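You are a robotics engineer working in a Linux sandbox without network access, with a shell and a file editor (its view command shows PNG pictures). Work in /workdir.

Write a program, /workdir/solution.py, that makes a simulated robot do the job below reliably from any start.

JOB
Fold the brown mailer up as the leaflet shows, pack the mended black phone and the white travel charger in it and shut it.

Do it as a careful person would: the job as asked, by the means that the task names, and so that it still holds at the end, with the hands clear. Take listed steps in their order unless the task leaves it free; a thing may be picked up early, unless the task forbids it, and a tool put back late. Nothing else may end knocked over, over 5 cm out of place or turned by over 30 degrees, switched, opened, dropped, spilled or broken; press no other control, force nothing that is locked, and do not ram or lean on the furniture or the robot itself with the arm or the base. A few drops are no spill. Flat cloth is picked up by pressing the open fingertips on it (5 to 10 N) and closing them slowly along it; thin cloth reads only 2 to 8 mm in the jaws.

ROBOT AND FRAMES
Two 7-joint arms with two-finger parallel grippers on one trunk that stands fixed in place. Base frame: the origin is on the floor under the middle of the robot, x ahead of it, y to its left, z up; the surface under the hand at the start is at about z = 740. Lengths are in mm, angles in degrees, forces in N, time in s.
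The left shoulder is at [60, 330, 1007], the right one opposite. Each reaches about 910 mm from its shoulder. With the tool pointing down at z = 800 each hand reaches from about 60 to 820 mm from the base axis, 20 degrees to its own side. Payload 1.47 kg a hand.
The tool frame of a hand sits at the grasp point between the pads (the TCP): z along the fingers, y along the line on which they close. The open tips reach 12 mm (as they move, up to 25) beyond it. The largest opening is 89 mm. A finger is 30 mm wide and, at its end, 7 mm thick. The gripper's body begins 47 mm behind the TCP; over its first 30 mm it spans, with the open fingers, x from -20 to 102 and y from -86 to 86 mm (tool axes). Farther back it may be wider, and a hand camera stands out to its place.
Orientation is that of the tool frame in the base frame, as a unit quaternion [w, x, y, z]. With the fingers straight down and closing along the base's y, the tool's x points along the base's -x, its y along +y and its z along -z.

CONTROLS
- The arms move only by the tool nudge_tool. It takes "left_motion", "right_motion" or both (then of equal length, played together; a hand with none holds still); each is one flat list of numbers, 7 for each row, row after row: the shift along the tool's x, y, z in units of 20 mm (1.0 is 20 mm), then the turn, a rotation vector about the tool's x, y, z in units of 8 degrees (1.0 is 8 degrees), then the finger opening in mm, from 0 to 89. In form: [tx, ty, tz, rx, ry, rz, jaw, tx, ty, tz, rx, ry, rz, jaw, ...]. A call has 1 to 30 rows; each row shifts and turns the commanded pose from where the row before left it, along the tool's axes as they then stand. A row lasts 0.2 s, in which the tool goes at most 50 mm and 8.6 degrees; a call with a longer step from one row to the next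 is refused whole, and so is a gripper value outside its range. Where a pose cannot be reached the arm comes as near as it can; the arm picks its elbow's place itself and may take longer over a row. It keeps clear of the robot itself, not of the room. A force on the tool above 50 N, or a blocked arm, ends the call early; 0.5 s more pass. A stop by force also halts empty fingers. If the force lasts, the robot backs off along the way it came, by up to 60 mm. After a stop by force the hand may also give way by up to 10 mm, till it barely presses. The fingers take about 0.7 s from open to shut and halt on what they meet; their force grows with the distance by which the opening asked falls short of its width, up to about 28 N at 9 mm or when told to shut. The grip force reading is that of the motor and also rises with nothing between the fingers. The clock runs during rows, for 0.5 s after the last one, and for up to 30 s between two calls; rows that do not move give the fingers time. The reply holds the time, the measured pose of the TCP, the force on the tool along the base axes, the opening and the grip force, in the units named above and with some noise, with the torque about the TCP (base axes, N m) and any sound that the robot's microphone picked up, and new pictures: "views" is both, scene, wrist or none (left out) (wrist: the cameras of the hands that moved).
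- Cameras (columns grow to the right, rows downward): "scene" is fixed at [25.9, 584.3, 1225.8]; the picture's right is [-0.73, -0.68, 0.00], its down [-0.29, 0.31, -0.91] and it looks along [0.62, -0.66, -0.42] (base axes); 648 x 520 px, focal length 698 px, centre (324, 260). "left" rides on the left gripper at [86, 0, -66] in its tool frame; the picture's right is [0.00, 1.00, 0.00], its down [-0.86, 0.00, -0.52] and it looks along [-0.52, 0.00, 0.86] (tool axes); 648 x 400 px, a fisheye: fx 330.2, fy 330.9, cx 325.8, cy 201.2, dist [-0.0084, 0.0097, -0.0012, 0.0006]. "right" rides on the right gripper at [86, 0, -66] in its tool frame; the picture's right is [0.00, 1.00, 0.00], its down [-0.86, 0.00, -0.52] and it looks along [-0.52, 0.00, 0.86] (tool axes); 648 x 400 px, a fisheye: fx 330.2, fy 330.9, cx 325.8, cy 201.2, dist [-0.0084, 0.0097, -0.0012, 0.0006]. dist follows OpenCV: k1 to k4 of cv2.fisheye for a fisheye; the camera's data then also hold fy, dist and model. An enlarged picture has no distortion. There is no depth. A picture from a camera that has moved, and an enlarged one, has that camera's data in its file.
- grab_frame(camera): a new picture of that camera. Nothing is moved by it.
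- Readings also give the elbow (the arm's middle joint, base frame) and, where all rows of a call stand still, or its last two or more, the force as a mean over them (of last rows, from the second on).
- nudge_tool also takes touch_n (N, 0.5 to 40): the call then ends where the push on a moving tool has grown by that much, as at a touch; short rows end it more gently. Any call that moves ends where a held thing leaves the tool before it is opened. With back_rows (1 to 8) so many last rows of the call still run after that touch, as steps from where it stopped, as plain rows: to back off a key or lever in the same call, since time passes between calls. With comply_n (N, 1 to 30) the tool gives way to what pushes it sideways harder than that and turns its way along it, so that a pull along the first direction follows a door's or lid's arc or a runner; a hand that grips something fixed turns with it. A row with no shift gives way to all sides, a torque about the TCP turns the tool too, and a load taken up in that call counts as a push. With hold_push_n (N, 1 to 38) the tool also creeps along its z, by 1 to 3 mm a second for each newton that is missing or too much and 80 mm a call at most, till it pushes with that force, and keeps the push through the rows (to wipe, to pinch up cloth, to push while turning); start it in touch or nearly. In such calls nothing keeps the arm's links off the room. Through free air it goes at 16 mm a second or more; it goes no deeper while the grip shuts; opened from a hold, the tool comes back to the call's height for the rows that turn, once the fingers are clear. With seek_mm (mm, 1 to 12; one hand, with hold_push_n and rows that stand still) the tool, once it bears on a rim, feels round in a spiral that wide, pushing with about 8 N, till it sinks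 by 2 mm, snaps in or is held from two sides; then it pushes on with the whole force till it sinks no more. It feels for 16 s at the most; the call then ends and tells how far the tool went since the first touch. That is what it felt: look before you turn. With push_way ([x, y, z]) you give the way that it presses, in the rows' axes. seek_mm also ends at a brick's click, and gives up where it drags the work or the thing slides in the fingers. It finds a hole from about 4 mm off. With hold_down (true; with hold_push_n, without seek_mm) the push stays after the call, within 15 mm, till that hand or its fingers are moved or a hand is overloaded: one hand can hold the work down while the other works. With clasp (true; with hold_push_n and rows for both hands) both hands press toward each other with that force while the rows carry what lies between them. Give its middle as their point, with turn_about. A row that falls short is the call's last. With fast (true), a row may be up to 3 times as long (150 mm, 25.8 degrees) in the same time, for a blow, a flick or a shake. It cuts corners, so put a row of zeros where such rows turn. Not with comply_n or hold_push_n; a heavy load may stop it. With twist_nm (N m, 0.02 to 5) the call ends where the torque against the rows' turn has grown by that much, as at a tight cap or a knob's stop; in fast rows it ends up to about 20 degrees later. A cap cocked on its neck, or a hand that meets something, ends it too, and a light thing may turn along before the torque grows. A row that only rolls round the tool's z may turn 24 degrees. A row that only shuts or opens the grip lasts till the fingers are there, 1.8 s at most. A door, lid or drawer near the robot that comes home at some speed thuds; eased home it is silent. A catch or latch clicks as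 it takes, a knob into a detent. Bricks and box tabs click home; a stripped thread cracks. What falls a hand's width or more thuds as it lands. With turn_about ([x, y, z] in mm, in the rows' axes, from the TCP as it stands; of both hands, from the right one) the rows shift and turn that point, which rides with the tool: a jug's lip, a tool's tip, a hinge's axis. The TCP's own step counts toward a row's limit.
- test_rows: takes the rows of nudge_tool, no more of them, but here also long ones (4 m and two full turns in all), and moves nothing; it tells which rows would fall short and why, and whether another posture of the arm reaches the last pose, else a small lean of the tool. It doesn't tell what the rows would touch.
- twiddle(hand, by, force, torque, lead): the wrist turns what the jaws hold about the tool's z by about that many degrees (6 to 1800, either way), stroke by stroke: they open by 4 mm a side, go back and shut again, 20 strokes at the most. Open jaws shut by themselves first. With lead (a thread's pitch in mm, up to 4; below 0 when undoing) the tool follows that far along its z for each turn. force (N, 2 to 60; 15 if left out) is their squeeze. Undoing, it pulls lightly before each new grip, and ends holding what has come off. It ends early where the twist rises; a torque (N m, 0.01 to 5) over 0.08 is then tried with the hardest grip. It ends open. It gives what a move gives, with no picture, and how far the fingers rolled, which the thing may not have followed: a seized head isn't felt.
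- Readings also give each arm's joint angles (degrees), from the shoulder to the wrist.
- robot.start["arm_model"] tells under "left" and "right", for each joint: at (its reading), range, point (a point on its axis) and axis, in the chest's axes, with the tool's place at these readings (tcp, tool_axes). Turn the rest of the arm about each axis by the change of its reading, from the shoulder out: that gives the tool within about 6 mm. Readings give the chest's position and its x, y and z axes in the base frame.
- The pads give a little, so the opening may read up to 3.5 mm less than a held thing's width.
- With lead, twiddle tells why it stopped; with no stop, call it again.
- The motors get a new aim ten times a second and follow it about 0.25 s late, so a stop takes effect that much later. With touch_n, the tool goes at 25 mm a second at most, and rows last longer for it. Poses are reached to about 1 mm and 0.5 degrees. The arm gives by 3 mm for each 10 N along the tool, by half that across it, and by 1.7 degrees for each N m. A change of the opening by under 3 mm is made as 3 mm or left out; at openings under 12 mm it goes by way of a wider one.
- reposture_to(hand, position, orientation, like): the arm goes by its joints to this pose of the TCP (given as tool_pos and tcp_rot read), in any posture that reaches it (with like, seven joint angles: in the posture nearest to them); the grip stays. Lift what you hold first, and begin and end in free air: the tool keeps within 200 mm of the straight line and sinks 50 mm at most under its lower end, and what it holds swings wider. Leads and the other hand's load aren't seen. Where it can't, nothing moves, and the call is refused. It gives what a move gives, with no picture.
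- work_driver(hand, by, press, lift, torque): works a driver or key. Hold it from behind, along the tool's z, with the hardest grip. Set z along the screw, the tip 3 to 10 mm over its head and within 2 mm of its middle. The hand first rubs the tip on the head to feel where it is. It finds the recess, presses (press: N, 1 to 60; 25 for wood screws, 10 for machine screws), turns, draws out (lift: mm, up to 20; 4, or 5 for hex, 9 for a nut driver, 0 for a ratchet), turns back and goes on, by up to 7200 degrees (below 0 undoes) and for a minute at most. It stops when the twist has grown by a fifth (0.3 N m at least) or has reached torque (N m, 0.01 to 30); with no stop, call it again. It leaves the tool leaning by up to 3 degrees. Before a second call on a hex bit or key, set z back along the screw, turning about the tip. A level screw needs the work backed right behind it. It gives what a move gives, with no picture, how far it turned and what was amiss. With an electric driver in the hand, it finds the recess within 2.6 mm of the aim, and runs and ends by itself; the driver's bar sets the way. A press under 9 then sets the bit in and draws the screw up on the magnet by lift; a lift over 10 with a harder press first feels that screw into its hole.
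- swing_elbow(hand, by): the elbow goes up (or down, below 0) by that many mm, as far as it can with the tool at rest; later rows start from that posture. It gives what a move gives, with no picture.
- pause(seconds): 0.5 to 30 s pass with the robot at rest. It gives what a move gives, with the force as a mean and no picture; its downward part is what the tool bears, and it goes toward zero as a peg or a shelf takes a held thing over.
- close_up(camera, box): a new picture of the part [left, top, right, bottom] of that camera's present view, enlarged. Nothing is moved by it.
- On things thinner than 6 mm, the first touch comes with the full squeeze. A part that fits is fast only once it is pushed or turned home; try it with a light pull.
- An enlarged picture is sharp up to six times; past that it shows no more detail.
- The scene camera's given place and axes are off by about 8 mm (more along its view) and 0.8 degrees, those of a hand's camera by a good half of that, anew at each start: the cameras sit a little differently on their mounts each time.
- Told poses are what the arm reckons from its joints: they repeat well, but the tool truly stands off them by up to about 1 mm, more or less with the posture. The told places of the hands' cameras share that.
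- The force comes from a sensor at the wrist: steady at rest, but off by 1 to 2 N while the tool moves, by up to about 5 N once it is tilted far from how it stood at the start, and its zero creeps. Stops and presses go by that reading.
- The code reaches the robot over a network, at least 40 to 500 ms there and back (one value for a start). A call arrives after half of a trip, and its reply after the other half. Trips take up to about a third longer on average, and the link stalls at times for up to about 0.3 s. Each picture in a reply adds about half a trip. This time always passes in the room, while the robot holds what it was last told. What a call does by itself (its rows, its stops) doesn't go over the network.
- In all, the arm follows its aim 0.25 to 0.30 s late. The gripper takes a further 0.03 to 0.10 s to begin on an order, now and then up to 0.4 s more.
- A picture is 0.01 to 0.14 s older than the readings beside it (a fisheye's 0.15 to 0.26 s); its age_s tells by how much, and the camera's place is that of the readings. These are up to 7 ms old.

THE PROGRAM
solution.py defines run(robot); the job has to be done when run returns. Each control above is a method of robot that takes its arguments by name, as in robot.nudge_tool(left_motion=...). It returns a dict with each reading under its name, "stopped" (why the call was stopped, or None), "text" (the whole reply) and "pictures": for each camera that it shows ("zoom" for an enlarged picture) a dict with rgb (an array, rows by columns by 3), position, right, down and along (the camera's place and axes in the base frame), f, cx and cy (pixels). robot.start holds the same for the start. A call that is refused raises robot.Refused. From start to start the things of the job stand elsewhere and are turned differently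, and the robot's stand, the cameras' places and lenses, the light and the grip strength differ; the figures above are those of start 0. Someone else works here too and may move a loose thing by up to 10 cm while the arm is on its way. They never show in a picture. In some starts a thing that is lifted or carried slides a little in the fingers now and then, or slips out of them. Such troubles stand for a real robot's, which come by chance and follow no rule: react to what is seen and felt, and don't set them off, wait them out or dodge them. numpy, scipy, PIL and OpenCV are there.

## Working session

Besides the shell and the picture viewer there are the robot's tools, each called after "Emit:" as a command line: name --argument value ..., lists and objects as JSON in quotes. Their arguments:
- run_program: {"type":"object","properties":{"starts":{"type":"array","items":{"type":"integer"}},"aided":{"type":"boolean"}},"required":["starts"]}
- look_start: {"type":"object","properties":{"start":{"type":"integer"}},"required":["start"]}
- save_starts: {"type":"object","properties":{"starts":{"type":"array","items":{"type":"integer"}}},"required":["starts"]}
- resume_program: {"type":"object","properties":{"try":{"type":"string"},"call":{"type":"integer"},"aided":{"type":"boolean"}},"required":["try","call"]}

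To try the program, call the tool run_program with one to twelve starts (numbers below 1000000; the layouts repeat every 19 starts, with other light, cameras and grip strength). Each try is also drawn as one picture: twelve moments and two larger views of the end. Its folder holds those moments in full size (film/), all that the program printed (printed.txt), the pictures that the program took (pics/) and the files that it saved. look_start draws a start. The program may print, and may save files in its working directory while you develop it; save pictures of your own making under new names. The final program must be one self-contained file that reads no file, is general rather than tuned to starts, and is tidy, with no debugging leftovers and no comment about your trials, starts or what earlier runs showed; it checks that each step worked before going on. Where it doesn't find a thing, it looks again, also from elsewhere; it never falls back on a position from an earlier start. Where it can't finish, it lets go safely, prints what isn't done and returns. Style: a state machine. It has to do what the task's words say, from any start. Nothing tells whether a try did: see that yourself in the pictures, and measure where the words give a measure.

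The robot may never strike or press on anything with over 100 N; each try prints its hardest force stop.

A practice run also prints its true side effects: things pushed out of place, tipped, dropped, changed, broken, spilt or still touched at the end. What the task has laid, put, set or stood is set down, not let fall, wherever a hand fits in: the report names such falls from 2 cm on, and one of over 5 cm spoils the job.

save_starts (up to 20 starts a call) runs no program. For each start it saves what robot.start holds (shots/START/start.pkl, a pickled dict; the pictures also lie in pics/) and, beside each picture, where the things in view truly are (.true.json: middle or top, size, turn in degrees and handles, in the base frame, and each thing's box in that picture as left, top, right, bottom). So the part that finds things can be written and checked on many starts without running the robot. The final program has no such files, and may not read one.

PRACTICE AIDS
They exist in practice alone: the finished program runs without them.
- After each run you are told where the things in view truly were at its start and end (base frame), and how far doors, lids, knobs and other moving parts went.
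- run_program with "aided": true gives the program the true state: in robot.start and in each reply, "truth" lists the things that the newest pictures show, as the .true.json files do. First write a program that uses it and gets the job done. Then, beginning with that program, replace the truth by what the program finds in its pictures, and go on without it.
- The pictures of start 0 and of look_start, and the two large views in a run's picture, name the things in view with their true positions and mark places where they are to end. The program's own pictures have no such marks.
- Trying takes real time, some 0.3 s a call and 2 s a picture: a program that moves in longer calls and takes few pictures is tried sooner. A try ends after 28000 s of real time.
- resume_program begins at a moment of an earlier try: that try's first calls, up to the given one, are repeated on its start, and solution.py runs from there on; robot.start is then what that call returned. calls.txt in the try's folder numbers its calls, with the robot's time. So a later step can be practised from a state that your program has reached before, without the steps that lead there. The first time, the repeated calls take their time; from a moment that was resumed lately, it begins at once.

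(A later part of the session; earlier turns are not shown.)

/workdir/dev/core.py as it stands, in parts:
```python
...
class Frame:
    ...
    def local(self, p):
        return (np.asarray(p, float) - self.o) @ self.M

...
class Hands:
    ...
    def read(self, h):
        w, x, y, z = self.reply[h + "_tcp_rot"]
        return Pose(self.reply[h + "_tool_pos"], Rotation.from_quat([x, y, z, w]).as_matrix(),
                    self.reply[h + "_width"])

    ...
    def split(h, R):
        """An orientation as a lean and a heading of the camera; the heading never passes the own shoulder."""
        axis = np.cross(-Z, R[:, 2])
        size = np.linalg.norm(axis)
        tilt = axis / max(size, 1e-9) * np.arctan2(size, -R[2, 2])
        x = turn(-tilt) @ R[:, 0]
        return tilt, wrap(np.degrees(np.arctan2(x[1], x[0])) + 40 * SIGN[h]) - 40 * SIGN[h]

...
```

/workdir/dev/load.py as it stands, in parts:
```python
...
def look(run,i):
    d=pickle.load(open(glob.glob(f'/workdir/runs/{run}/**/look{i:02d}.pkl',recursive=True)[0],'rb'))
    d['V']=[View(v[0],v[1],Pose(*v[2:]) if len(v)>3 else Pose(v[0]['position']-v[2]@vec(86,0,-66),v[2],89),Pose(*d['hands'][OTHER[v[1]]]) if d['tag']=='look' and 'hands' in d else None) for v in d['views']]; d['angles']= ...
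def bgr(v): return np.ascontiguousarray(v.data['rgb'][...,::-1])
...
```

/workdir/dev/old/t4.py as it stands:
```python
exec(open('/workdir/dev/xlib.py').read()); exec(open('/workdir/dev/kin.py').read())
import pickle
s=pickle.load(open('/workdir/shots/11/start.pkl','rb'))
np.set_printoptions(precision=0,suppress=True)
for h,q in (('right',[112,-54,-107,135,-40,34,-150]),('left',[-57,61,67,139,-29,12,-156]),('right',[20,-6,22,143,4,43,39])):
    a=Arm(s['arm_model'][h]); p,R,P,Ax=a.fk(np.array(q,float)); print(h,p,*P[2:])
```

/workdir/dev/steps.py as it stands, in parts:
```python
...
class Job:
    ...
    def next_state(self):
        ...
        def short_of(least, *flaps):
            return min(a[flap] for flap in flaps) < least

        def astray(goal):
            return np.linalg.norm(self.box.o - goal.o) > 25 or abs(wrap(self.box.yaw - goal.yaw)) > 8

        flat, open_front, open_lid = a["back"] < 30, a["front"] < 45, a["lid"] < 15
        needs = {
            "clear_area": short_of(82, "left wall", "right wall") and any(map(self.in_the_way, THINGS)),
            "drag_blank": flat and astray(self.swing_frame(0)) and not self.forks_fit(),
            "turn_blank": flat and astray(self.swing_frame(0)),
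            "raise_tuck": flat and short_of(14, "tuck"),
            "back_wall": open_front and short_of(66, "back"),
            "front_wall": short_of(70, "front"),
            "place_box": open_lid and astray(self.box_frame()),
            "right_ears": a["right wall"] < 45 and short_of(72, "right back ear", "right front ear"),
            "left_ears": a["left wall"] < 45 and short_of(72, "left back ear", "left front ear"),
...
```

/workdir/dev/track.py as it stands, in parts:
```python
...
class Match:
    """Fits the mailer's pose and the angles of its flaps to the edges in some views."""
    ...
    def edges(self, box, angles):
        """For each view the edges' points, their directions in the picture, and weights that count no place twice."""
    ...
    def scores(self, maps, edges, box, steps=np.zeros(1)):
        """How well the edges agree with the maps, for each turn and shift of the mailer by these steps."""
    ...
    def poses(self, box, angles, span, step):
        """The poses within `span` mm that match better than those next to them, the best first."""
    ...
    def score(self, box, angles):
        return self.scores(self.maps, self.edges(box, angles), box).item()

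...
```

```bash
cd /workdir/dev; cat sight.py
```

```text
def panels():
    """The blank's panels: parent, a point and the axis of the hinge, and the outline when flat."""
    def rect(u0, u1, v0, v1):
        return [(u0, v0), (u1, v0), (u1, v1), (u0, v1)]

    out = {"base": (None, (0, 0), X, rect(-88.3, 88.3, -51.5, 51.5)),
           "back": ("base", (0, 51.5), X, rect(-85, 85, 51.5, 112.5)),
           "front": ("base", (0, -51.5), -X, rect(-85, 85, -112.5, -51.5)),
           "lid": ("back", (0, 112.5), X, rect(-77, 77, 112.5, 212)),
           "tuck": ("lid", (0, 212), X, [(-73, 212), (73, 212), (73, 250), (57, 268), (-57, 268), (-73, 250)])}
    ear = [(85, 55), (129, 55), (132, 58.5), (132, 95), (107, 109.5), (85, 111)]
    wing = [(77, 115), (100, 123), (118, 140), (129.5, 158), (129.5, 188), (77, 206)]
    for h, s in SIGN.items():
        for name, parent, u, outline in (
                ("back ear", "back", 85, ear), ("front ear", "front", 85, np.multiply(ear, (1, -1))),
                ("wing", "lid", 77, wing), ("wall", "base", 88.3, rect(88.3, 149.5, -53, 53)),
                ("ridge", h + " wall", 149.5, rect(149.5, 156, -50, 50)),
                ("lining", h + " ridge", 156, [(156, -50), (215, -46), (215, 46), (156, 50)])):
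            out[f"{h} {name}"] = (parent, (s * u, 0), -s * Y, np.multiply(outline, (s, 1)))
    return {name: (parent, vec(*at, 1.5), axis, cv2.convexHull(np.float32(outline))[:, 0].astype(float))
            for name, (parent, at, axis, outline) in out.items()}


PANELS = panels()
# Length, width and height of the top face's body, and whether it is lighter or darker than the wood.
THINGS = {"phone": (110, 48, 16, -1), "charger": (50, 38, 22, 1)}


def within(outline, points):
    """How deep the points lie inside a convex outline; below 0 outside."""
    along = np.roll(outline, -1, 0) - outline
    inward = along[:, ::-1] * (-1, 1) / np.linalg.norm(along, axis=1, keepdims=True)
    return (points[..., :2] @ inward.T - (outline * inward).sum(1)).min(-1)


def border(outline, pitch=5.0):
    """Points along a convex outline, and the outward direction at each."""
    points, normals = [], []
    for a, b in zip(outline, np.roll(outline, -1, 0)):
        n = int(np.linalg.norm(b - a) / pitch)
        points += [(*(a + (b - a) * (i + 0.5) / n), 0) for i in range(n)]
        normals += [unit((b[1] - a[1], a[0] - b[0], 0))] * n
    return np.array(points), np.array(normals)


def rim():
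    """The flat blank's outline against the table."""
    points, normals = (np.vstack(a) for a in zip(*(border(panel[3]) for panel in PANELS.values())))
    bare = np.all([within(p[3], points + k * normals) < -0.5 for p in PANELS.values() for k in (4, 8)], 0)
    return points[bare], normals[bare]


class View:
    """A picture of a hand's camera. `grey` is about 0 on the wood, 0.2 on card and 0.6 on uncoloured things."""

    def __init__(self, picture, hand, pose, other=None):
        self.data, self.hand, self.R = picture, hand, pose.R
        self.rgb = picture["rgb"].astype(np.float32) + 4
        soft = cv2.GaussianBlur(self.rgb, (0, 0), 0.7)
        self.light = np.log(soft.mean(-1))
        self.grey = np.log(soft[..., 2] / soft[..., 0])
        warm = self.grey < np.percentile(self.grey, 15) + 0.25
        self.grey -= np.percentile(self.grey[warm], 40)
        self.light -= np.median(self.light[warm])
        hidden = np.zeros(self.grey.shape, np.uint8)
        for P in filter(None, (pose, other)):
            y, z = P.jaw / 2, tip_reach(P.jaw)
            parts = [[(x, side * (y + a), z + b) for x in (-18, 18) for a, b in section] for side in (1, -1)
                     for section in (((-5, 3), (9, 3), (15, -36), (-6, -40)), ((-6, -36), (15, -32), (34, -56), (-10, -58)))]
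            if P is other:
                parts += [[(x, y, z) for x in xs for y in (-w, w) for z in zs] for xs, w, zs in
                          (((-28, 28), 58, (-44, -90)), ((-60, 42), 50, (-85, -135)), ((30, 108), 18, (-58, -125)), ((-45, 45), 45, (-135, -190)))]
            for corners in parts:
                points = P.p + np.array(corners) @ P.R.T
                if ((points - picture["position"]) @ picture["along"]).min() > 5:
                    cv2.fillConvexPoly(hidden, cv2.convexHull(np.int32(np.clip(self.project(points, np.zeros(6)), -5000, 5000))), 1)
        self.hidden = hidden > 0
        self.grey[self.hidden] = self.light[self.hidden] = np.nan

    def place(self, mount):
        """The camera's position and axes, put right by the mount's shift and turn."""
        axes = np.array([self.data[k] for k in ("right", "down", "along")])
        return self.data["position"] + self.R @ mount[:3], axes @ turn(self.R @ np.radians(mount[3:])).T

    def project(self, points, mount):
        position, axes = self.place(mount)
        x, y, z = np.moveaxis((points - position) @ axes.T, -1, 0)
        c = self.data
        if "dist" in c:
            r = np.hypot(x, y) + 1e-9
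            a = np.arctan2(r, z)
            k = a * np.polyval([*c["dist"][::-1], 1], a * a) / r
        else:
            k = 1 / np.maximum(z, 1e-3)
        return np.stack([c["cx"] + c["f"] * k * x, c["cy"] + c.get("fy", c["f"]) * k * y], -1)


def sample(image, uv):
    """The image's values at these pixels; NaN outside it."""
    return ndimage.map_coordinates(image, [uv[..., 1], uv[..., 0]], order=1, cval=np.nan)


class Plan:
    """A grid over the table, seen from above."""

    def __init__(self, low, high, cell):
        self.low, self.cell = np.array(low, float), cell
        self.xy = np.stack(np.meshgrid(*(np.arange(a, b, cell) for a, b in zip(low, high)), indexing="ij"), -1)
        self.shape = self.xy.shape[:2]

    def at(self, z):
        return np.dstack([self.xy, np.full(self.shape, z)])

    def index(self, points):
        return np.round((np.asarray(points)[..., :2] - self.low) / self.cell).astype(np.int32)

    def distance(self, mask):
        """How far each cell is from the mask."""
        return ndimage.distance_transform_edt(~mask) * self.cell


class Sight:
    """Finds things in views; learns how the cameras sit from the flat blank."""

    def __init__(self):
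        self.mount = {h: np.zeros(6) for h in HANDS}

    def pixels(self, view, points):
        return view.project(points, self.mount[view.hand])

    def search_flat(self, views):
        """The pose at which the flat blank's outline best matches steps from wood to card."""
        plan = Plan((150, -600), (950, 600), 4)
        slope, seen = np.zeros((2, *plan.shape)), np.zeros(plan.shape)
        for view in views:
            grey = sample(view.grey, self.pixels(view, plan.at(TABLE + 2)))
            good = ndimage.binary_erosion(grey < 0.4, iterations=2)
            grey = np.where(grey < 0.4, grey, 0.1)
            for i, order in enumerate(((1, 0), (0, 1))):
                slope[i] += good * np.clip(ndimage.gaussian_filter(grey, 1.2, order) / 0.05, -1, 1)
            seen += good
        slope = np.float32(ndimage.gaussian_filter(slope / np.sqrt(np.maximum(seen, 1)), (0, 0.8, 0.8)))
        points, normals = rim()
        stencil, best = Plan((-280, -280), (280 + plan.cell, 280 + plan.cell), plan.cell), (-1.0, None)
        for yaw in range(0, 360, 3):
            kernel = np.zeros((2, *stencil.shape), np.float32)
            for i in range(2):
                np.add.at(kernel[i], tuple(stencil.index(points @ rot(Z, yaw).T).T), -(normals @ rot(Z, yaw).T)[:, i])
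            score = sum(cv2.filter2D(s, -1, k, borderType=cv2.BORDER_CONSTANT) for s, k in zip(slope, kernel))
            top = np.unravel_index(score.argmax(), score.shape)
            if score[top] / len(points) > best[0]:
                best = score[top] / len(points), Frame((*plan.xy[top], TABLE), yaw)
        return best[1]

    def flat_edges(self, view, box, reach):
        """Where the steps from card to wood are: model points, their pixels, and the direction across per mm."""
        points, normals = rim()
        facing = (box.local(view.place(self.mount[view.hand])[0]) - points) * normals
        points = points + np.where(facing.sum(1) > 0, 1.5, 3.0)[:, None] * Z
        offsets = np.arange(-reach - 4, reach + 4.1, 0.5)
        strip = (points[:, None, None] + normals[:, None, None] * offsets[:, None, None]
                 + np.cross(Z, normals)[:, None, None] * np.arange(-2, 3)[:, None])
        uv = self.pixels(view, box.world(strip))
        profile = sample(view.grey, uv).mean(2)
        good = profile.max(1) < 0.45
        fall = -ndimage.gaussian_filter1d(profile, 2.5, order=1)[:, 7:-7]
        i = np.clip(np.nan_to_num(fall).argmax(1), 1, fall.shape[1] - 2)
        rows = np.arange(len(i))
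        a, b, c = (fall[rows, i + k] for k in (-1, 0, 1))
        good &= (b > 0.008) & (b >= a) & (b >= c)
        across, along = (uv[rows, i + 8, 2] - uv[rows, i + 6, 2]), uv[rows, i + 7, 3] - uv[rows, i + 7, 1]
        found = uv[rows, i + 7, 2] + across * (0.25 * (a - c) / np.minimum(a - 2 * b + c, -1e-9))[:, None]
        normal = along[:, ::-1] * (1, -1)
        normal /= np.linalg.norm(normal, axis=1, keepdims=True)
        return points[good], found[good], normal[good]

    def calibrate(self, views, box):
        """Refines the blank's pose and the cameras' mounts; returns the pose and how many points agree."""
        def unpack(x):
            return Frame((x[0], x[1], TABLE), x[2]), dict(zip(HANDS, x[3:].reshape(2, 6)))

        def misfit(x):
            frame, mounts = unpack(x)
            out = [((view.project(frame.world(points), mounts[view.hand]) - found) * normal).sum(1)
                   for view, (points, found, normal) in zip(views, edges)]
            return np.concatenate(out + [x[3:] / np.tile((6, 6, 6, 0.6, 0.6, 0.6), 2)])

        x = np.r_[box.o[:2], box.yaw, np.zeros(12)]
        for reach in (12, 8, 4, 3):
            box, self.mount = unpack(x)
            edges = [self.flat_edges(view, box, reach) for view in views]
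            x = least_squares(misfit, x, loss="cauchy", f_scale=reach / 4, x_scale="jac").x
        box, self.mount = unpack(x)
        return box, int((np.abs(misfit(x)) < 1.5).sum())

    def bare(self, views, plan):
        """The cells that most views show as wood or flat card."""
        votes = np.zeros(plan.shape)
        for view in views:
            uv = self.pixels(view, plan.at(TABLE))
            grey = sample(view.grey, uv)
            votes += np.where((abs(grey) < 0.32) & (sample(view.light, uv) > -0.8), 1.1, -1.0 * np.isfinite(grey))
        labels, _ = ndimage.label(ndimage.binary_opening(votes > 0, iterations=2))
        return labels == np.bincount(labels[labels > 0], minlength=2)[1:].argmax() + 1

    def thing(self, views, name, plan, allowed=True, floor=0.0, least=0.5):
        """Finds the phone or the charger by its top face; returns a frame with u along it, and its width."""
        length, width, height, shade = THINGS[name]
        stencil = Plan((-72, -72), (72 + plan.cell, 72 + plan.cell), plan.cell).at(0)
        best = (least, None)
        for across, top, penalty in ((width, height, 0), (height, width, 0.1)):
            uvs = [self.pixels(view, plan.at(TABLE + floor + top)) for view in views]
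            grey = np.fmin.reduce([sample(view.grey, uv) for view, uv in zip(views, uvs)])
            light = np.fmax.reduce([sample(view.light, uv) for view, uv in zip(views, uvs)])
            plain = np.float32(np.clip((np.nan_to_num(grey, nan=0.3) - 0.18) / 0.3, 0, 1))
            own = plain * np.float32(np.where(np.nan_to_num(light) * shade > 0, 1, 0.6 if shade < 0 else 0))
            around = own if floor > 10 else plain

            def match(yaw):
                u, v, _ = np.moveaxis(np.abs(stencil @ rot(Z, yaw)), -1, 0)
                out = np.maximum(u - length / 2, v - across / 2)
                inner = np.float32(np.clip(0.5 - out / plan.cell, 0, 1))
                ring = (1 - inner) * (out < 12)
                score = cv2.filter2D(own, -1, inner / inner.sum()) - cv2.filter2D(around, -1, ring / ring.sum())
                cell = np.unravel_index((score * allowed).argmax(), score.shape)
                return (score * allowed)[cell] - penalty, (Frame((*plan.xy[cell], TABLE + floor), yaw), across)

            rough = max(map(match, range(0, 180, 12)), key=lambda m: m[0])[1][0].yaw
            best = max([best, *map(match, np.arange(rough - 7.5, rough + 8, 1.5))], key=lambda m: m[0])
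        return best[1]
```

```bash
cd /workdir/runs; for s in 2 11 3; do echo == $s; cat 039_start$s/printed.txt | cut -c1-260; done; cat /tmp/t4.py; cat /tmp/m.py; cat /workdir/dev/clr.py; cat /workdir/dev/kin.py
```

```text
== 2
   >> ELBOW [76.9, -459.9, 1273.9]
   >> ELBOW [76.9, -459.9, 1273.9]
   >> ELBOW [76.9, -459.9, 1273.9]
   edge 399 [614.2 -90. ] 306 [array([ 654., -336.]), array([630., 294.])]
0 survey: 
23 clear_area: L2q21
50 clear_area: L4q20
69 drag_blank: L5q-2/19 moved[-49.  22.]
86 drag_blank: L6q-3/21 moved[-45.  19.]
105 drag_blank: L7q2/22 moved[-29.  11.]
123 turn_blank: L8q21
156 raise_tuck: L9q21 tuck=30
184 back_wall: L10q16 back=90 lid=-13 lbe=-28 rbe=-29
228 front_wall: L11q18 front=87 back=78 lfe=-15 rfe=-16
   >> left hand out of reach, approached as far as the arm can: row 6 (row 6: the arm is stretched; short by 15.0 mm and 0.0 degrees)
[313] TROUBLE | l tip[ -0.7 -45.2 243.5] F[-0.   0.2 -0.8] w43.9 | r tip[  62.7 -260.2  225.5] F[0.2 0.  0. ] w13.9
294 place_box: L12q18
place_box: a pose is out of reach
313 recover: L13q18
   >> left hand out of reach, approached as far as the arm can: row 6 (row 6: the arm is stretched; short by 14.0 mm and 0.0 degrees)
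[330] TROUBLE | l tip[ -0.3 -45.7 245.1] F[-0.3 -0.2 -0.5] w43.9 | r tip[  63.5 -260.5  225. ] F[ 0.2 -0.1 -0.1] w13.9
315 place_box: L14q17
place_box: a pose is out of reach
330 recover: L15q18
   >> left hand out of reach, approached as far as the arm can: row 6 (row 6: the arm is stretched; short by 17.0 mm and 0.0 degrees)
[348] TROUBLE | l tip[  0.3 -41.9 245.3] F[ 0.  -0.1 -0.7] w43.9 | r tip[  62.7 -260.2  224.5] F[0.3 0.  0. ] w13.9
333 place_box: L16q18
place_box: a pose is out of reach
348 recover: L17q18
   >> left hand out of reach, approached as far as the arm can: row 6 (row 6: the arm is stretched; short by 15.0 mm and 0.0 degrees)
[367] TROUBLE | l tip[ -1.1 -44.1 244.4] F[ 0.2 -0.2 -1.5] w43.9 | r tip[  63.1 -260.1  225.2] F[ 0.1  0.1 -0.1] w13.9
351 place_box: L18q18
place_box: a pose is out of reach
367 recover: L19q18
   >> left hand out of reach, approached as far as the arm can: row 6 (row 6: the arm is stretched; short by 17.0 mm and 0.0 degrees)
[385] TROUBLE | l tip[  0.1 -42.6 246. ] F[ 0.  -0.3 -0.7] w43.9 | r tip[  63.4 -259.8  225.1] F[0.2 0.  0. ] w13.9
370 place_box: L20q18
place_box: a pose is out of reach
385 recover: L21q19
Not done: place box, and the steps after it.
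== 11
   edge 348 [492.8  -5. ] 269 [array([ 528., -348.]), array([552., 285.])]
0 survey: 
24 clear_area: L2q23
50 clear_area: L4q24
68 turn_blank: L5q22 moved[-6.  0.]
103 raise_tuck: L6q23 tuck=27
134 back_wall: L7q19 back=90 lid=-12 lbe=-32 rbe=-34
180 front_wall: L8q21 moved[4. 6.] front=84 back=78 lfe=-8 rfe=-8
263 place_box: L9q18 | L10q21
300 right_ears: L11q19 rbe=87 rfe=90 back=93
345 left_ears: L12q19 | L13q19 | L14q21 lbe=88 lfe=89 back=93
   >> heard: click
416 left_wall: L15q11 lw=90
   >> heard: click
463 right_wall: L16q15 | L17q20 | L18q15 rw=90
534 pack_phone: L19q15 | L21q17 | L22q14
582 pack_charger: L24q16 | L25q14
616 right_wing: L26q16 lid=-10 | L27q16 rw=89
655 tuck_flap: L28q14 tuck=84
679 left_wing: L29q12 | L30q12 | L31q11 lw=91
728 shut_lid: L32q12 | L33q6 moved[10.  0.] lid=0(91) tuck=89
769 shut_lid: L34q9 lid=96(91) tuck=82(88)
The mailer is folded, packed and shut.
== 3
   edge 249 [460.4  10.1] 284 [array([ 549., -264.]), array([513., 270.])]
0 survey: 
26 clear_area: L2q20
49 clear_area: L4q20
76 turn_blank: L5q19
117 raise_tuck: L6q19 tuck=29
150 back_wall: L7q15 back=90 lid=-14 lbe=-33 rbe=-32
199 front_wall: L8q18 moved[2. 8.] front=84 back=79 lfe=-9 rfe=-8
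274 place_box: L9q18 | L10q18
312 right_ears: L11q14 rbe=89 rfe=85 back=93
361 left_ears: L12q17 | L13q18 | L14q15 lbe=87 lfe=89 back=78(89)
   >> heard: click
440 left_wall: L15q11 lw=90 back=78(89)
   >> heard: click
491 right_wall: L16q9 | L17q12 back=76(89) | L18q10 rw=90 back=76(89)
568 pack_phone: L19q10 | L21q11 back=76(89) | L22q9
622 pack_charger: L24q9 back=76(89) | L25q9
663 right_wing: L26q11 lid=7(-12) back=76(90) | L27q10 rw=93 back=76(90) lid=7(-12)
706 tuck_flap: L28q10 tuck=84(88) back=76(90) lid=9(-12)
732 left_wing: L29q7 lid=9(-12) | L30q10 back=76(90) | L31q9 lw=42(90) back=76(91) lid=10(-12)
786 left_wing: L32q9 lw=98(94) back=76(91) lid=11(-12)
814 shut_lid: L33q8 lid=10(-12) | L34q3/7 moved[25. -0.] lid=11(-14) tuck=53(71)
856 shut_lid: L35q5 ERR0,14,0.6 moved[14. -1.] lid=-19(-14) tuck=108(71)
[916] TROUBLE | l tip[149.6   0.6 225.4] F[-0.3  0.2  1.6] w13.9 | r tip[-260.3  -62.3  226. ] F[ 0.4 -0.1  0.2] w14.3
904 place_box: L36q3/3 ERR0,14,0.6 back=76(90) tuck=108(71)
place_box: the mailer cannot be made out
916 recover: L37q4 moved[16. -1.] lid=-26(-14) tuck=108(71)
932 place_box: L38q4 back=76(90) lid=-24(-14) tuck=108(71) | L39q5 back=76(90)
958 shut_lid: L40q6 lid=-28(-14) tuck=108(71) | L41q5 moved[9. 1.] lid=6(72) tuck=84(103)
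1001 shut_lid: L42q5 lid=6(90) tuck=85(89)
1034 shut_lid: L43q6 lid=6(91) tuck=86
Not done: shut lid, and the steps after it.
exec(open('/workdir/dev/load.py').read())
from multiprocessing import Pool
cv2.setNumThreads(1)
mode=sys.argv[1]
ear=lambda h:{h+' back ear':88,h+' front ear':88}
wall=lambda h:{h+' wall':90,h+' ridge':90,h+' lining':90}
EXP={'raise_tuck':{'tuck':27},'back_wall':{'back':90,'lid':-12,'left back ear':-28,'right back ear':-28},'front_wall':{'front':86,'back':80},'turn_box':{'front':90},
'right_ears':{**ear('right'),'back':89},'left_ears':ear('left'),'left_wall':wall('left'),'right_wall':wall('right'),'lid_flaps':{'right wing':90},'last_wing':{'left wing':90},'shut':{'lid':90}}
def one(a):
    run,i=a
    d=look(run,i)
    if d['tag']!='look': return None
    V=[v for v in d['V'] if ('dist' in v.data)!=(len(sys.argv)>2)]
    if not V or (len(sys.argv)>2 and d['step'] not in 'phone charger lid_flaps last_wing shut'): return None
    rng=np.random.default_rng(i); B,A=d['B'],d['angles']
    exp=EXP.get(d['step'],{})
    A0={k:(v+rng.uniform(-5,5) if k in('lid','tuck') or (k in ('back','front') and A['left wall']<45 and v>15) else v) for k,v in A.items()}; A0.update(exp)
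    if mode=='far':
        a=rng.uniform(0,360); F=Frame(B.o+rng.uniform(50,100)*vec(cosd(a),sind(a),0),B.yaw+rng.uniform(-25,25))
    else: F=Frame(B.o+(*rng.uniform(-9,9,2),0),B.yaw+rng.uniform(-3,3))
    t=time.time(); M=Match(d['S'],V); doubt=[k for k in exp if 'ridge' not in k and 'lining' not in k]
    beliefs=[A0]+([{**A0,**{k:0 for k in exp if k!='back' or d['step']=='back_wall'}}] if exp else [])
    F1,A1,q=M.fit(F,beliefs,doubt,False); q0=q
    if mode=='far':
        if len(V)<2: return None
        F1,A1,q=M.fit(F,beliefs,doubt,True)
    F=F1; M.angles=A1
    bad={k:(round(A[k]),round(M.angles[k])) for k in PANELS if abs(A[k]-M.angles[k])>6}
    return run,i,d['step'],len(V),bad,*B.local(F.o)[:2],wrap(F.yaw-B.yaw),q,q0,time.time()-t
jobs=[(r,i) for r in ('037_start6','037_start8','037_start12') for i in range(len(glob.glob(f'/workdir/runs/{r}/look*.pkl'))-4)]+[('038_start6',i) for i in range(8)]
R=[r for r in Pool(2).map(one,jobs,1) if r]
E=np.array([r[5:] for r in R])
for r in R:
    if r[4] or max(abs(r[5]),abs(r[6]))>3 or abs(r[7])>1.2 or r[8]<.07: print(*r[:5],np.array(r[5:]))
print(len(R),'mean',E.mean(0),'sd',E.std(0),'min',E.min(0),'max',E.max(0),sep='\n')
exec(open('/workdir/dev/load.py').read())
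run=sys.argv[1]; ims=[]
for i in map(int,sys.argv[2:]):
    d=look(run,i); print(i,d['step'],d['box'],{k:round(v) for k,v in d['angles'].items()})
    for v in d['V']:
        im=bgr(v)
        if 'dist' not in v.data: im=cv2.resize(im,(400,400))
        ims.append(cv2.putText(im.copy(),f'{i}{v.hand[0]}',(5,20),0,.7,(0,0,255),2))
rows=[np.hstack(ims[k:k+2]) for k in range(0,len(ims),2)]
cv2.imwrite('/tmp/m.png',np.vstack(rows))
exec(open('/workdir/dev/core.py').read())
import itertools
from scipy.spatial import ConvexHull, cKDTree
from scipy.optimize import nnls
A=vec
def prism(yz, x0, x1): return np.array([(x, y, z) for x in (x0, x1) for y, z in yz], float)
def cuboid(c, h): return np.array([np.array(c) + np.array(s) * h for s in itertools.product((-1, 1), repeat=3)], float)
def bar(a, b, r, x):
    a, b = np.array(a, float), np.array(b, float); d = unit(b - a); n = np.array([-d[1], d[0]])
    return prism([a - d * r * .7 + n * r * .7, a - d * r * .7 - n * r * .7, a + n * r, a - n * r, b + n * r, b - n * r, b + d * r * .7 + n * r * .7, b + d * r * .7 - n * r * .7], -x, x)
def gripper(P):
    w=P.jaw; t = tip_reach(w); h = w / 2; parts = {}
    for s in (1, -1):
        m = np.array([1, s, 1])
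        parts['pad%d' % s] = prism([(h, t), (h + 4, t), (h + 7, t - 3), (h + 7, t - 38), (h, t - 38)], -15, 15) * m
        parts['fing%d' % s] = prism([(h + 6, t - 8), (h + 12, t - 12), (h + 14, t - 34), (h + 32, t - 57), (h + 32, t - 65), (h + 24, t - 67), (h + 4, t - 48), (h + 1, t - 38)], -10, 10) * m
        parts['outer%d' % s] = bar((35, -91), (h + 26, t - 61), 10, 9) * m
        parts['inner%d' % s] = bar((20, -76), (h + 11, t - 46), 6, 16) * m
    parts['body'] = np.vstack([cuboid((0, 0, -49), A(20, 52, 2)), cuboid((0, 0, -70), A(22, 54, 2)), cuboid((0, 0, -125), A(30, 42, 2))])
    ring = np.array([(40 * cosd(a), 40 * sind(a)) for a in range(0, 360, 30)])
    parts['wrist'] = np.array([(x, y, z) for x, y in ring for z in (-125, -290)])
    parts['cam'] = cuboid((0, 0, 0), A(12, 13, 12)) @ rot(Y, -31).T + A(92, 0, -76)
    parts['strut'] = np.vstack([cuboid((30, 0, -122), A(4, 5, 4)), cuboid((88, 0, -80), A(4, 5, 4))])
    parts['rear'] = cuboid((-45, 0, -105), A(10, 20, 18))
    return {k: v @ P.R.T + P.p for k, v in parts.items()}
def dist(a, b):
    ca=a.mean(0); a=a-ca; b=b-ca
    M=np.vstack([np.c_[a.T,-b.T], 1e3*np.r_[np.ones(len(a)),np.zeros(len(b))], 1e3*np.r_[np.zeros(len(a)),np.ones(len(b))]])
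    x,r=nnls(M,np.r_[0,0,0,1e3,1e3],maxiter=2000); return np.linalg.norm(M[:3]@x)
def gap(G, Hh, n=2):
    out=sorted((dist(a,b),i,j) for i,a in G.items() for j,b in Hh.items())
    return ' '.join(f'{i}/{j}:{d:.1f}' for d,i,j in out[:n])
def mailer(bw=0,fw=0,lid=0,tf=0,e=0,ow=0,top=0,iw=0,wing=0,fe=None):
    P={}
    def slab(xy,T):
        p=np.array([(x,y,z) for x,y in xy for z in (0,3)],float)
        for (pt,ax,a) in T[::-1]:
            c=vec(*pt,1.5); p=(p-c)@rot(ax,a).T+c
        return p
    rect=lambda u0,u1,v0,v1:[(u0,v0),(u1,v0),(u1,v1),(u0,v1)]
    Tb=[((0,51.5),X,bw)];Tf=[((0,-51.5),-X,fw)];Tl=Tb+[((0,112.5),X,lid)]
    P['bw']=slab(rect(-85,85,51.5,112.5),Tb);P['fw']=slab(rect(-85,85,-112.5,-51.5),Tf);P['lid']=slab(rect(-77,77,112.5,212),Tl)
    P['tf']=slab([(-73,212),(73,212),(73,250),(57,268),(-57,268),(-73,250)],Tl+[((0,212),X,tf)])
    for s,n in((1,'+'),(-1,'-')):
        m=lambda xy,w=1:[(s*x,w*y) for x,y in xy]
        ear=[(85,111),(107,109.5),(132,95),(132,58.5),(129,55),(85,55)]
        P['be'+n]=slab(m(ear),Tb+[((85*s,0),-s*Y,e)]);P['fe'+n]=slab(m(ear,-1),Tf+[((85*s,0),-s*Y,e if fe is None else fe)])
        P['wing'+n]=slab(m([(77,115),(100,123),(118,140),(129.5,158),(129.5,188),(77,206)]),Tl+[((77*s,0),-s*Y,wing)])
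        T=[((88.3*s,0),-s*Y,ow)];P['ow'+n]=slab(m(rect(88.3,149.5,-53,53)),T)
        T=T+[((149.5*s,0),-s*Y,top)];P['top'+n]=slab(m(rect(149.5,156,-50,50)),T)
        T=T+[((156*s,0),-s*Y,iw)];P['iw'+n]=slab(m([(156,-50),(215,-46),(215,46),(156,50)]),T)
    return P
def on_arc(angle, r, off=0.0, u=0.0): return vec(u, r * cosd(angle) + off * sind(angle), 1.5 + r * sind(angle) - off * cosd(angle))
def pad(F, at, tilt, cam, jaw=40): return F.pose(at, lean(tilt, Y), cam, jaw, side=Y, by=jaw / 2)
B=Frame((0,0,0),0)
class Arm:
    def __init__(s, m, chest=(0, 0, 1007)):
        s.at = np.array(m['at']); s.lo, s.hi = np.array(m['range']).T
        s.pt = np.array(m['point']) + chest; s.ax = np.array([unit(a) for a in m['axis']])
        s.tcp = np.array(m['tcp']) + chest
        u, _, vt = np.linalg.svd(np.array(m['tool_axes']).T); s.R0 = u @ vt
        s.K = np.array([[[0, -a[2], a[1]], [a[2], 0, -a[0]], [-a[1], a[0], 0]] for a in s.ax]); s.K2 = s.K @ s.K
    def fk(s, q):
        d = np.radians(q - s.at); Rs = np.eye(3) + np.sin(d)[:, None, None] * s.K + (1 - np.cos(d))[:, None, None] * s.K2
        R = np.eye(3); t = np.zeros(3); P = np.zeros((7, 3)); Ax = np.zeros((7, 3))
        for i in range(7):
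            P[i] = R @ s.pt[i] + t; Ax[i] = R @ s.ax[i]
            R = R @ Rs[i]; t = P[i] - R @ s.pt[i]
        return R @ s.tcp + t, R @ s.R0, P, Ax
    def ik(s, p, R, q, n=40, centre=0.0):
        q = np.array(q, float); mid = (s.lo + s.hi) / 2
        for it in range(n):
            a, Q, P, Ax = s.fk(q)
            e = np.r_[(p - a) / 300, Rot.from_matrix(R @ Q.T).as_rotvec()]
            if np.linalg.norm(e) < 1e-3 and (centre == 0 or it > n - 5): break
            J = np.vstack([np.cross(Ax, a - P).T / 300, Ax.T])
            Ji = J.T @ np.linalg.inv(J @ J.T + 1e-3 * np.eye(6))
            dq = Ji @ e
            if centre and it < n - 8:
                g = -((q - mid) / (s.hi - mid)) ** 7 * centre
                dq += g - Ji @ (J @ g)
            dq *= min(1, .4 / (np.abs(dq).max() + 1e-9))
            q = np.clip(q + np.degrees(dq), s.lo + 2, s.hi - 2)
        return q, np.linalg.norm(e)
    def margin(s, q): return np.minimum(q - s.lo, s.hi - q).min()
```

```bash
cd /workdir/dev; cat > /tmp/v1.py <<'E'
exec(open('/workdir/dev/load.py').read())
ims=[]
for a in sys.argv[1:]:
    run,i=a.split(':'); d=look(run,int(i))
    print(a,d['step'],{k:round(v) for k,v in d['angles'].items() if k in('back','front','lid','tuck','left wing','right wing')},len(d['V']))
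    for v in d['V']:
        if 'dist' in v.data: ims.append(cv2.putText(bgr(v).copy(),a+v.hand[0],(5,20),0,.6,(0,0,255),2))
if len(ims)%2: ims.append(ims[0]*0)
cv2.imwrite('/tmp/m.png',np.vstack([np.hstack(ims[k:k+2]) for k in range(0,len(ims),2)]))
E
python3 /tmp/v1.py 039_start11:32 039_start11:33 039_start3:41 039_start3:43
```

```text
039_start11:32 shut_lid {'back': 90, 'front': 90, 'lid': -13, 'tuck': 87, 'left wing': 90, 'right wing': 90} 2
039_start11:33 shut_lid {'back': 91, 'front': 89, 'lid': 91, 'tuck': 89, 'left wing': 90, 'right wing': 90} 2
039_start3:41 shut_lid {'back': 91, 'front': 89, 'lid': 72, 'tuck': 103, 'left wing': 93, 'right wing': 89} 2
039_start3:43 shut_lid {'back': 91, 'front': 89, 'lid': 91, 'tuck': 89, 'left wing': 93, 'right wing': 89} 2
```

View /tmp/m.png

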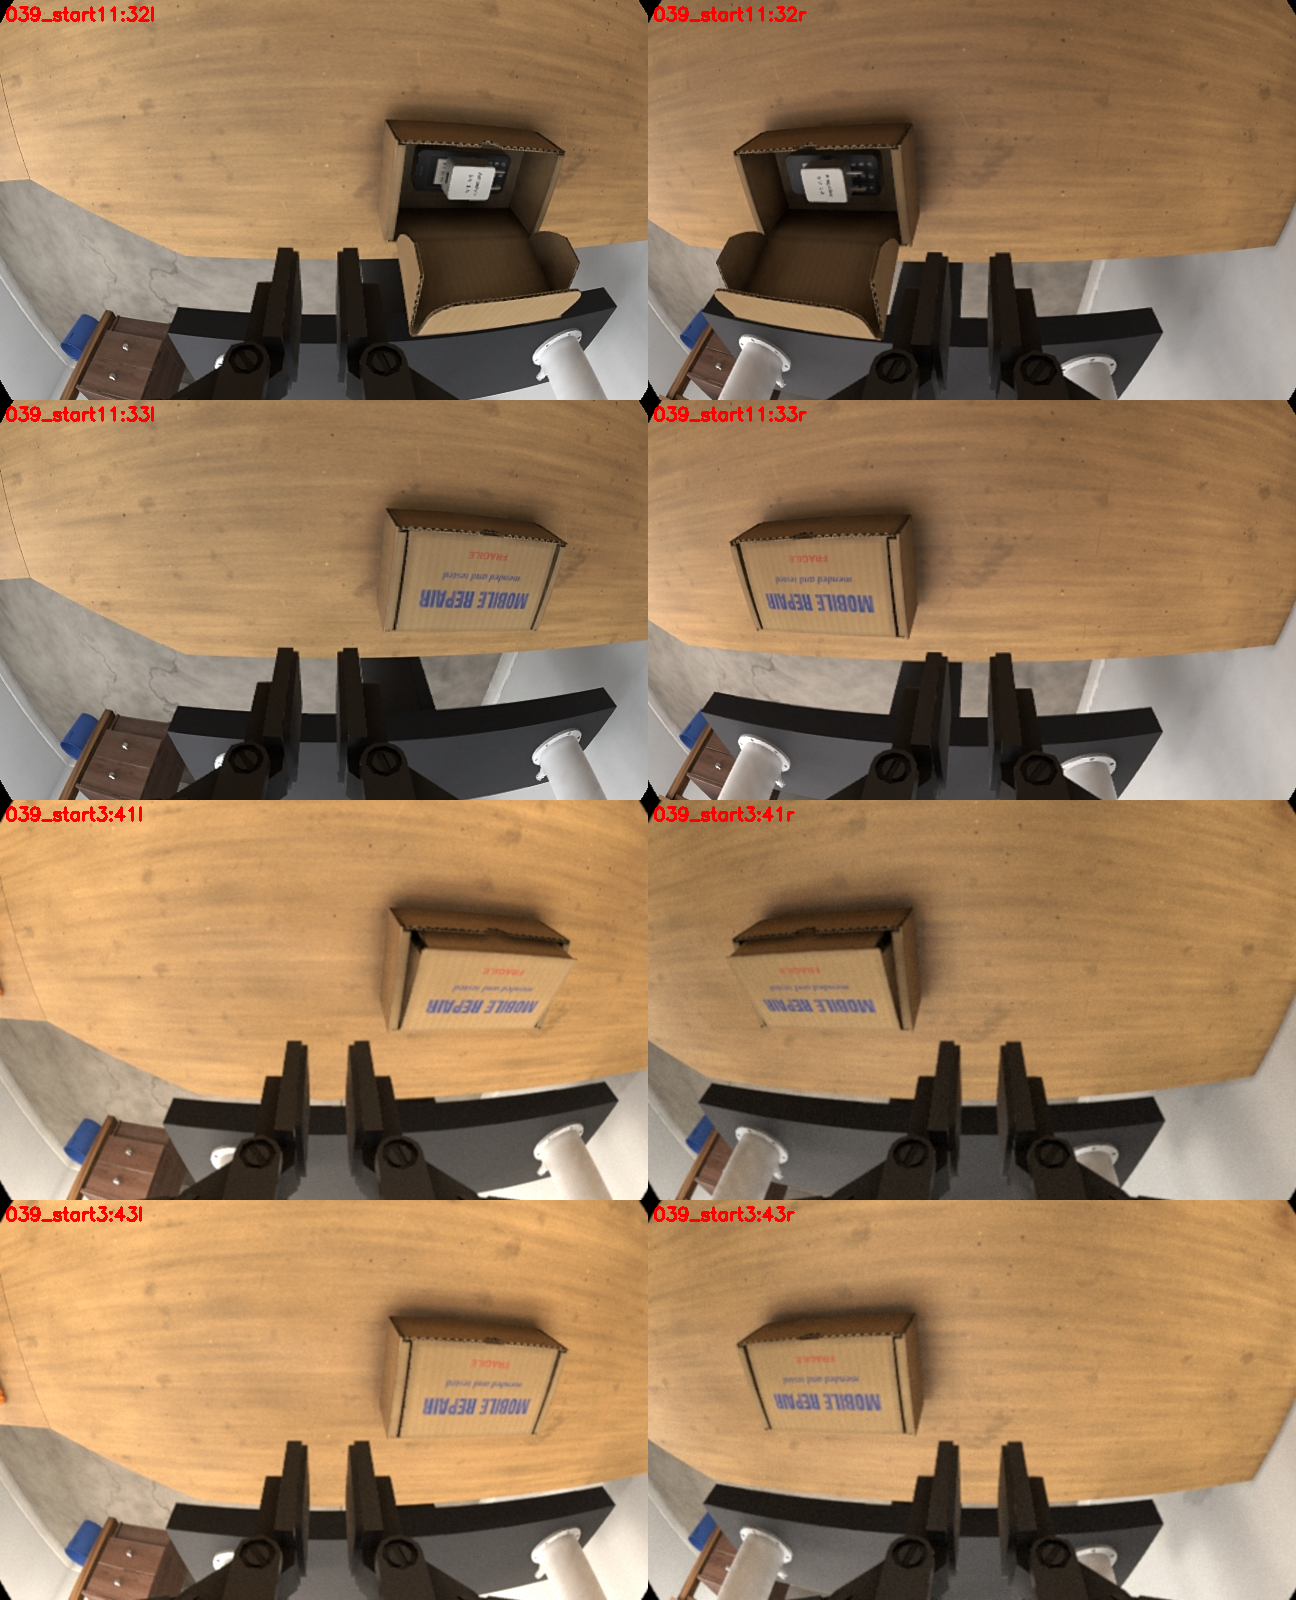

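```bash
cd /workdir/dev; cat > /tmp/p1.py <<'E'
exec(open('/workdir/dev/load.py').read())
cv2.setNumThreads(1)
for a in sys.argv[2:]:
    run,i=a.split(':'); d=look(run,int(i)); V=[v for v in d['V'] if 'dist' in v.data]
    M=Match(d['S'],V); A=d['angles']; B=M.poses(d['B'],A,3,.75)[0]; n=sys.argv[1]
    print(a,d['step'],n,round(A[n]),'pose',d['B'].local(B.o)[:2],round(B.yaw-d['B'].yaw,1),' '.join(f'{x}:{M.score(B,{**A,n:x}):.0f}' for x in range(-24,103,6)))
E
python3 /tmp/p1.py lid 039_start11:32 039_start11:33 039_start11:34 039_start3:41 039_start3:42 039_start3:43 039_start3:34 038_start6:7;python3 /tmp/p1.py back 039_start3:14 039_start11:14
```

```text
039_start11:32 shut_lid lid -13 pose [-0.01  0.75] 0.0 -24:37 -18:56 -12:79 -6:29 0:30 6:32 12:25 18:28 24:22 30:20 36:22 42:21 48:25 54:10 60:18 66:13 72:20 78:24 84:25 90:20 96:27 102:32
039_start11:33 shut_lid lid 91 pose [0. 0.] -0.5 -24:12 -18:11 -12:17 -6:10 0:29 6:20 12:19 18:24 24:26 30:21 36:26 42:24 48:17 54:14 60:21 66:20 72:20 78:19 84:29 90:40 96:41 102:39
039_start11:34 shut_lid lid 91 pose [0. 0.] -0.5 -24:11 -18:20 -12:13 -6:14 0:30 6:11 12:14 18:17 24:14 30:14 36:27 42:22 48:20 54:18 60:22 66:16 72:18 78:20 84:28 90:39 96:41 102:38
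039_start3:41 shut_lid lid 72 pose [ 0.   -0.75] 0.0 -24:36 -18:6 -12:9 -6:11 0:9 6:20 12:12 18:19 24:9 30:11 36:22 42:22 48:19 54:23 60:23 66:11 72:51 78:22 84:24 90:21 96:23 102:25
039_start3:42 shut_lid lid 90 pose [-0.  -1.5] 0.0 -24:30 -18:21 -12:13 -6:14 0:9 6:25 12:11 18:20 24:22 30:19 36:25 42:14 48:14 54:8 60:21 66:15 72:16 78:16 84:24 90:39 96:36 102:34
039_start3:43 shut_lid lid 91 pose [ 0.   -0.75] 0.0 -24:33 -18:27 -12:10 -6:17 0:10 6:26 12:11 18:20 24:26 30:21 36:32 42:19 48:20 54:16 60:19 66:17 72:20 78:21 84:28 90:40 96:39 102:37
039_start3:34 shut_lid lid -14 pose [ 0.01 -0.75] 0.0 -24:48 -18:63 -12:26 -6:25 0:21 6:22 12:24 18:22 24:21 30:16 36:17 42:17 48:10 54:8 60:4 66:4 72:9 78:10 84:10 90:7 96:18 102:25
038_start6:7 shut lid 91 pose [ 0.75 -0.75] 0.0 -24:20 -18:15 -12:15 -6:16 0:15 6:20 12:18 18:23 24:31 30:21 36:20 42:29 48:19 54:15 60:23 66:20 72:18 78:16 84:30 90:41 96:41 102:38
039_start3:14 left_ears back 89 pose [-0.  -1.5] 0.9 -24:14 -18:14 -12:14 -6:14 0:14 6:14 12:14 18:14 24:14 30:14 36:15 42:18 48:18 54:17 60:21 66:22 72:23 78:21 84:18 90:25 96:18 102:16
039_start11:14 left_ears back 90 pose [1.5 0. ] 0.0 -24:21 -18:21 -12:21 -6:21 0:21 6:22 12:21 18:21 24:21 30:21 36:22 42:27 48:26 54:26 60:25 66:23 72:25 78:26 84:26 90:35 96:27 102:24
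```

```bash
cd /workdir/dev; cat > /tmp/p2.py <<'E'
exec(open('/workdir/dev/load.py').read())
from multiprocessing import Pool
cv2.setNumThreads(1)
ear=lambda h:[h+' back ear',h+' front ear']
EXP={'raise_tuck':['tuck'],'back_wall':['back','lid'],'front_wall':['front','back'],'right_ears':ear('right')+['back'],'left_ears':ear('left')+['back'],'left_wall':['left wall'],'right_wall':['right wall'],
'lid_flaps':['right wing','tuck'],'last_wing':['left wing'],'shut':['lid','tuck'],'right_wing':['right wing'],'tuck_flap':['tuck'],'left_wing':['left wing'],'shut_lid':['lid','tuck']}
def one(a):
    run,i=a
    d=look(run,i)
    if d['tag']!='look' or d['step'] not in EXP: return []
    V=[v for v in d['V'] if 'dist' in v.data]
    if not V: return []
    M=Match(d['S'],V); A=d['angles']; B=M.poses(d['B'],A,2.25,.75)[0]; out=[]
    vis=[np.float32([~v.hidden]*12) for v in V]
    for n in EXP[d['step']]:
        xs=np.r_[A[n]+np.arange(-4,4.1,1),np.arange(-42,121,3)]; P=[]
        for x in xs:
            e=M.edges(B,{**A,n:x}); P.append((x,np.nansum(M.scores(M.maps,e,B)),np.nansum(M.scores(vis,e,B))))
        out.append((run,i,d['step'],len(V),n,A[n],np.array(P)))
    return out
jobs=[(r,i) for r in ('037_start6','037_start8','037_start12','039_start11','039_start3','039_start2') for i in range(min(len(glob.glob(f'/workdir/runs/{r}/look*.pkl'))-4*(r<'038'),12 if r=='039_start2' else 99))]+[('038_start6',i) for i in range(8)]
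R=sum(Pool(2).map(one,jobs,1),[])
pickle.dump(R,open('/tmp/prof.pkl','wb'))
E
time python3 /tmp/p2.py; cat > /tmp/p3.py <<'E'
import pickle,numpy as np
R=pickle.load(open('/tmp/prof.pkl','rb'))
from collections import defaultdict
for c in (0,.03,.06,.1):
    G=defaultdict(list)
    for run,i,step,nv,n,a,P in R:
        s=P[:,1]-c*P[:,2]; near=abs(P[:,0]-a)<=5; far=abs(P[:,0]-a)>10
        if n.endswith(('wall','back','front')): far&=P[:,0]>=0
        G[(n.replace('left ','').replace('right ',''),int(round(a/45)*45))].append(s[near].max()-s[far].max())
    print('c',c)
    for k in sorted(G): print('  ',k,len(G[k]),np.sort(G[k])[:8].round(1), 'med',np.median(G[k]).round(1))
E
python3 /tmp/p3.py
```

```text
c 0
   ('back', 90) 32 [ 3.   4.9  6.4  8.4  9.  10.8 12.2 12.3] med 32.9
   ('back ear', -45) 10 [0.1 0.1 1.6 2.  2.2 2.5 2.7 3.2] med 2.4
   ('back ear', 90) 10 [2.1 2.2 2.2 2.4 2.6 2.7 2.7 2.8] med 2.6
   ('front', 90) 6 [22.  24.9 25.  25.5 26.3 28.7] med 25.3
   ('front ear', 0) 10 [4.5 4.5 4.7 5.  5.4 5.7 5.8 6. ] med 5.5
   ('front ear', 90) 10 [1.3 1.9 2.4 2.6 2.6 2.6 3.  3.1] med 2.6
   ('lid', 0) 11 [29.5 31.3 39.5 40.  41.8 42.3 43.9 45.4] med 42.3
   ('lid', 90) 6 [ 3.5  4.2  4.9  4.9  5.1 14.7] med 4.9
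   ('tuck', 0) 2 [-0.9  0.4] med -0.3
   ('tuck', 45) 18 [-0.   0.2  0.5  0.8  1.3  1.3  1.4  1.6] med 4.2
   ('tuck', 90) 15 [-0.7 -0.3 -0.2 -0.1  0.   0.2  1.9  3.5] med 3.5
   ('wall', 0) 10 [10.5 10.9 10.9 11.2 11.5 11.8 12.4 17. ] med 11.7
   ('wall', 90) 10 [ 8.7  8.9  9.2  9.4 10.1 10.3 10.3 10.7] med 10.2
   ('wing', 0) 11 [0.1 0.1 0.1 0.2 0.5 0.5 3.7 4.1] med 0.5
   ('wing', 90) 19 [4.1 4.4 4.7 4.7 4.7 4.8 4.8 4.9] med 5.0
c 0.03
   ('back', 90) 32 [ 3.2  4.8  6.6  8.3  8.6 11.  12.2 12.6] med 33.3
   ('back ear', -45) 10 [0.2 0.3 1.7 2.2 2.6 2.7 3.1 3.2] med 2.7
   ('back ear', 90) 10 [1.9 2.  2.  2.2 2.4 2.5 2.5 2.5] med 2.4
   ('front', 90) 6 [22.  24.9 24.9 25.1 25.5 28.8] med 25.0
   ('front ear', 0) 10 [4.5 4.8 4.9 5.2 5.5 5.9 6.  6.1] med 5.7
   ('front ear', 90) 10 [1.4 2.  2.2 2.4 2.5 2.6 2.8 2.9] med 2.5
   ('lid', 0) 11 [30.1 30.5 36.4 39.5 39.9 39.9 41.5 41.7] med 39.9
   ('lid', 90) 6 [ 3.7  4.   4.4  4.7  4.8 19.7] med 4.5
   ('tuck', 0) 2 [-0.9  0.5] med -0.2
   ('tuck', 45) 18 [0.2 0.4 0.5 0.9 1.  1.3 1.4 1.6] med 3.9
   ('tuck', 90) 15 [-1.3 -0.2 -0.2 -0.  -0.   0.1  1.8  2.9] med 2.9
   ('wall', 0) 10 [10.5 10.9 11.  11.3 11.4 11.7 12.4 17.3] med 11.5
   ('wall', 90) 10 [ 9.2  9.4  9.8  9.9 10.7 10.8 10.9 10.9] med 10.8
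   ('wing', 0) 11 [0.1 0.1 0.1 0.2 0.5 0.5 3.7 4.2] med 0.5
   ('wing', 90) 19 [3.8 3.9 4.  4.1 4.1 4.2 4.4 4.4] med 4.4
c 0.06
   ('back', 90) 32 [ 3.4  4.8  6.8  8.   8.1 11.  11.6 12.2] med 33.3
   ('back ear', -45) 10 [0.4 0.4 1.9 2.3 2.8 3.  3.1 3.2] med 2.9
   ('back ear', 90) 10 [1.7 1.8 1.8 2.1 2.2 2.3 2.3 2.4] med 2.2
   ('front', 90) 6 [22.1 24.  24.8 24.9 24.9 28.3] med 24.9
   ('front ear', 0) 10 [4.5 4.8 5.  5.2 5.4 6.  6.1 6.2] med 5.7
   ('front ear', 90) 10 [1.3 2.  2.  2.2 2.2 2.4 2.5 2.8] med 2.3
   ('lid', 0) 11 [28.9 29.3 29.8 31.4 34.3 39.5 39.8 41.6] med 39.5
   ('lid', 90) 6 [ 3.2  3.6  3.9  4.4  4.5 20.2] med 4.2
   ('tuck', 0) 2 [-0.8  0.5] med -0.1
   ('tuck', 45) 18 [0.3 0.5 0.6 0.7 0.9 1.2 1.5 1.6] med 3.7
   ('tuck', 90) 15 [-2.  -0.3 -0.2 -0.1 -0.   0.   1.6  2.4] med 2.4
   ('wall', 0) 10 [10.1 10.2 11.1 11.3 11.3 11.6 12.5 17.6] med 11.4
   ('wall', 90) 10 [ 9.6  9.9 10.4 10.5 11.1 11.3 11.4 11.5] med 11.2
   ('wing', 0) 11 [0.1 0.1 0.1 0.3 0.4 0.5 3.7 4.2] med 0.5
   ('wing', 90) 19 [3.2 3.3 3.3 3.4 3.5 3.6 3.8 3.8] med 4.1
c 0.1
   ('back', 90) 32 [ 3.6  4.7  6.6  7.5  7.6 10.7 10.7 11.7] med 32.9
   ('back ear', -45) 10 [0.6 0.6 2.1 2.3 3.  3.  3.1 3.6] med 3.0
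   ('back ear', 90) 10 [1.3 1.4 1.6 1.7 1.9 2.  2.1 2.1] med 2.0
   ('front', 90) 6 [21.5 22.5 23.7 24.  24.7 26.7] med 23.9
   ('front ear', 0) 10 [4.5 4.7 5.  5.1 5.4 6.1 6.2 6.2] med 5.7
   ('front ear', 90) 10 [1.  1.7 1.7 1.9 1.9 2.1 2.2 2.4] med 2.0
   ('lid', 0) 11 [19.  19.9 21.7 24.6 27.2 33.3 38.  39.7] med 33.3
   ('lid', 90) 6 [ 2.5  3.1  3.3  4.   4.2 17.4] med 3.7
   ('tuck', 0) 2 [-0.7  0.6] med -0.1
   ('tuck', 45) 18 [0.3 0.3 0.5 0.6 1.  1.1 1.4 1.6] med 3.3
   ('tuck', 90) 15 [-2.7 -0.4 -0.3 -0.2 -0.1  0.1  1.4  1.7] med 1.7
   ('wall', 0) 10 [ 8.7  8.8 10.  10.8 11.1 11.4 12.5 18.1] med 11.3
   ('wall', 90) 10 [10.  10.6 10.8 10.9 11.3 12.  12.1 12.3] med 11.7
   ('wing', 0) 11 [0.  0.1 0.1 0.3 0.4 0.5 3.7 4.2] med 0.5
   ('wing', 90) 19 [2.3 2.4 2.5 2.5 2.6 2.8 3.  3. ] med 3.2
real	1m9.365s
user	2m13.476s
sys	0m1.725s
```

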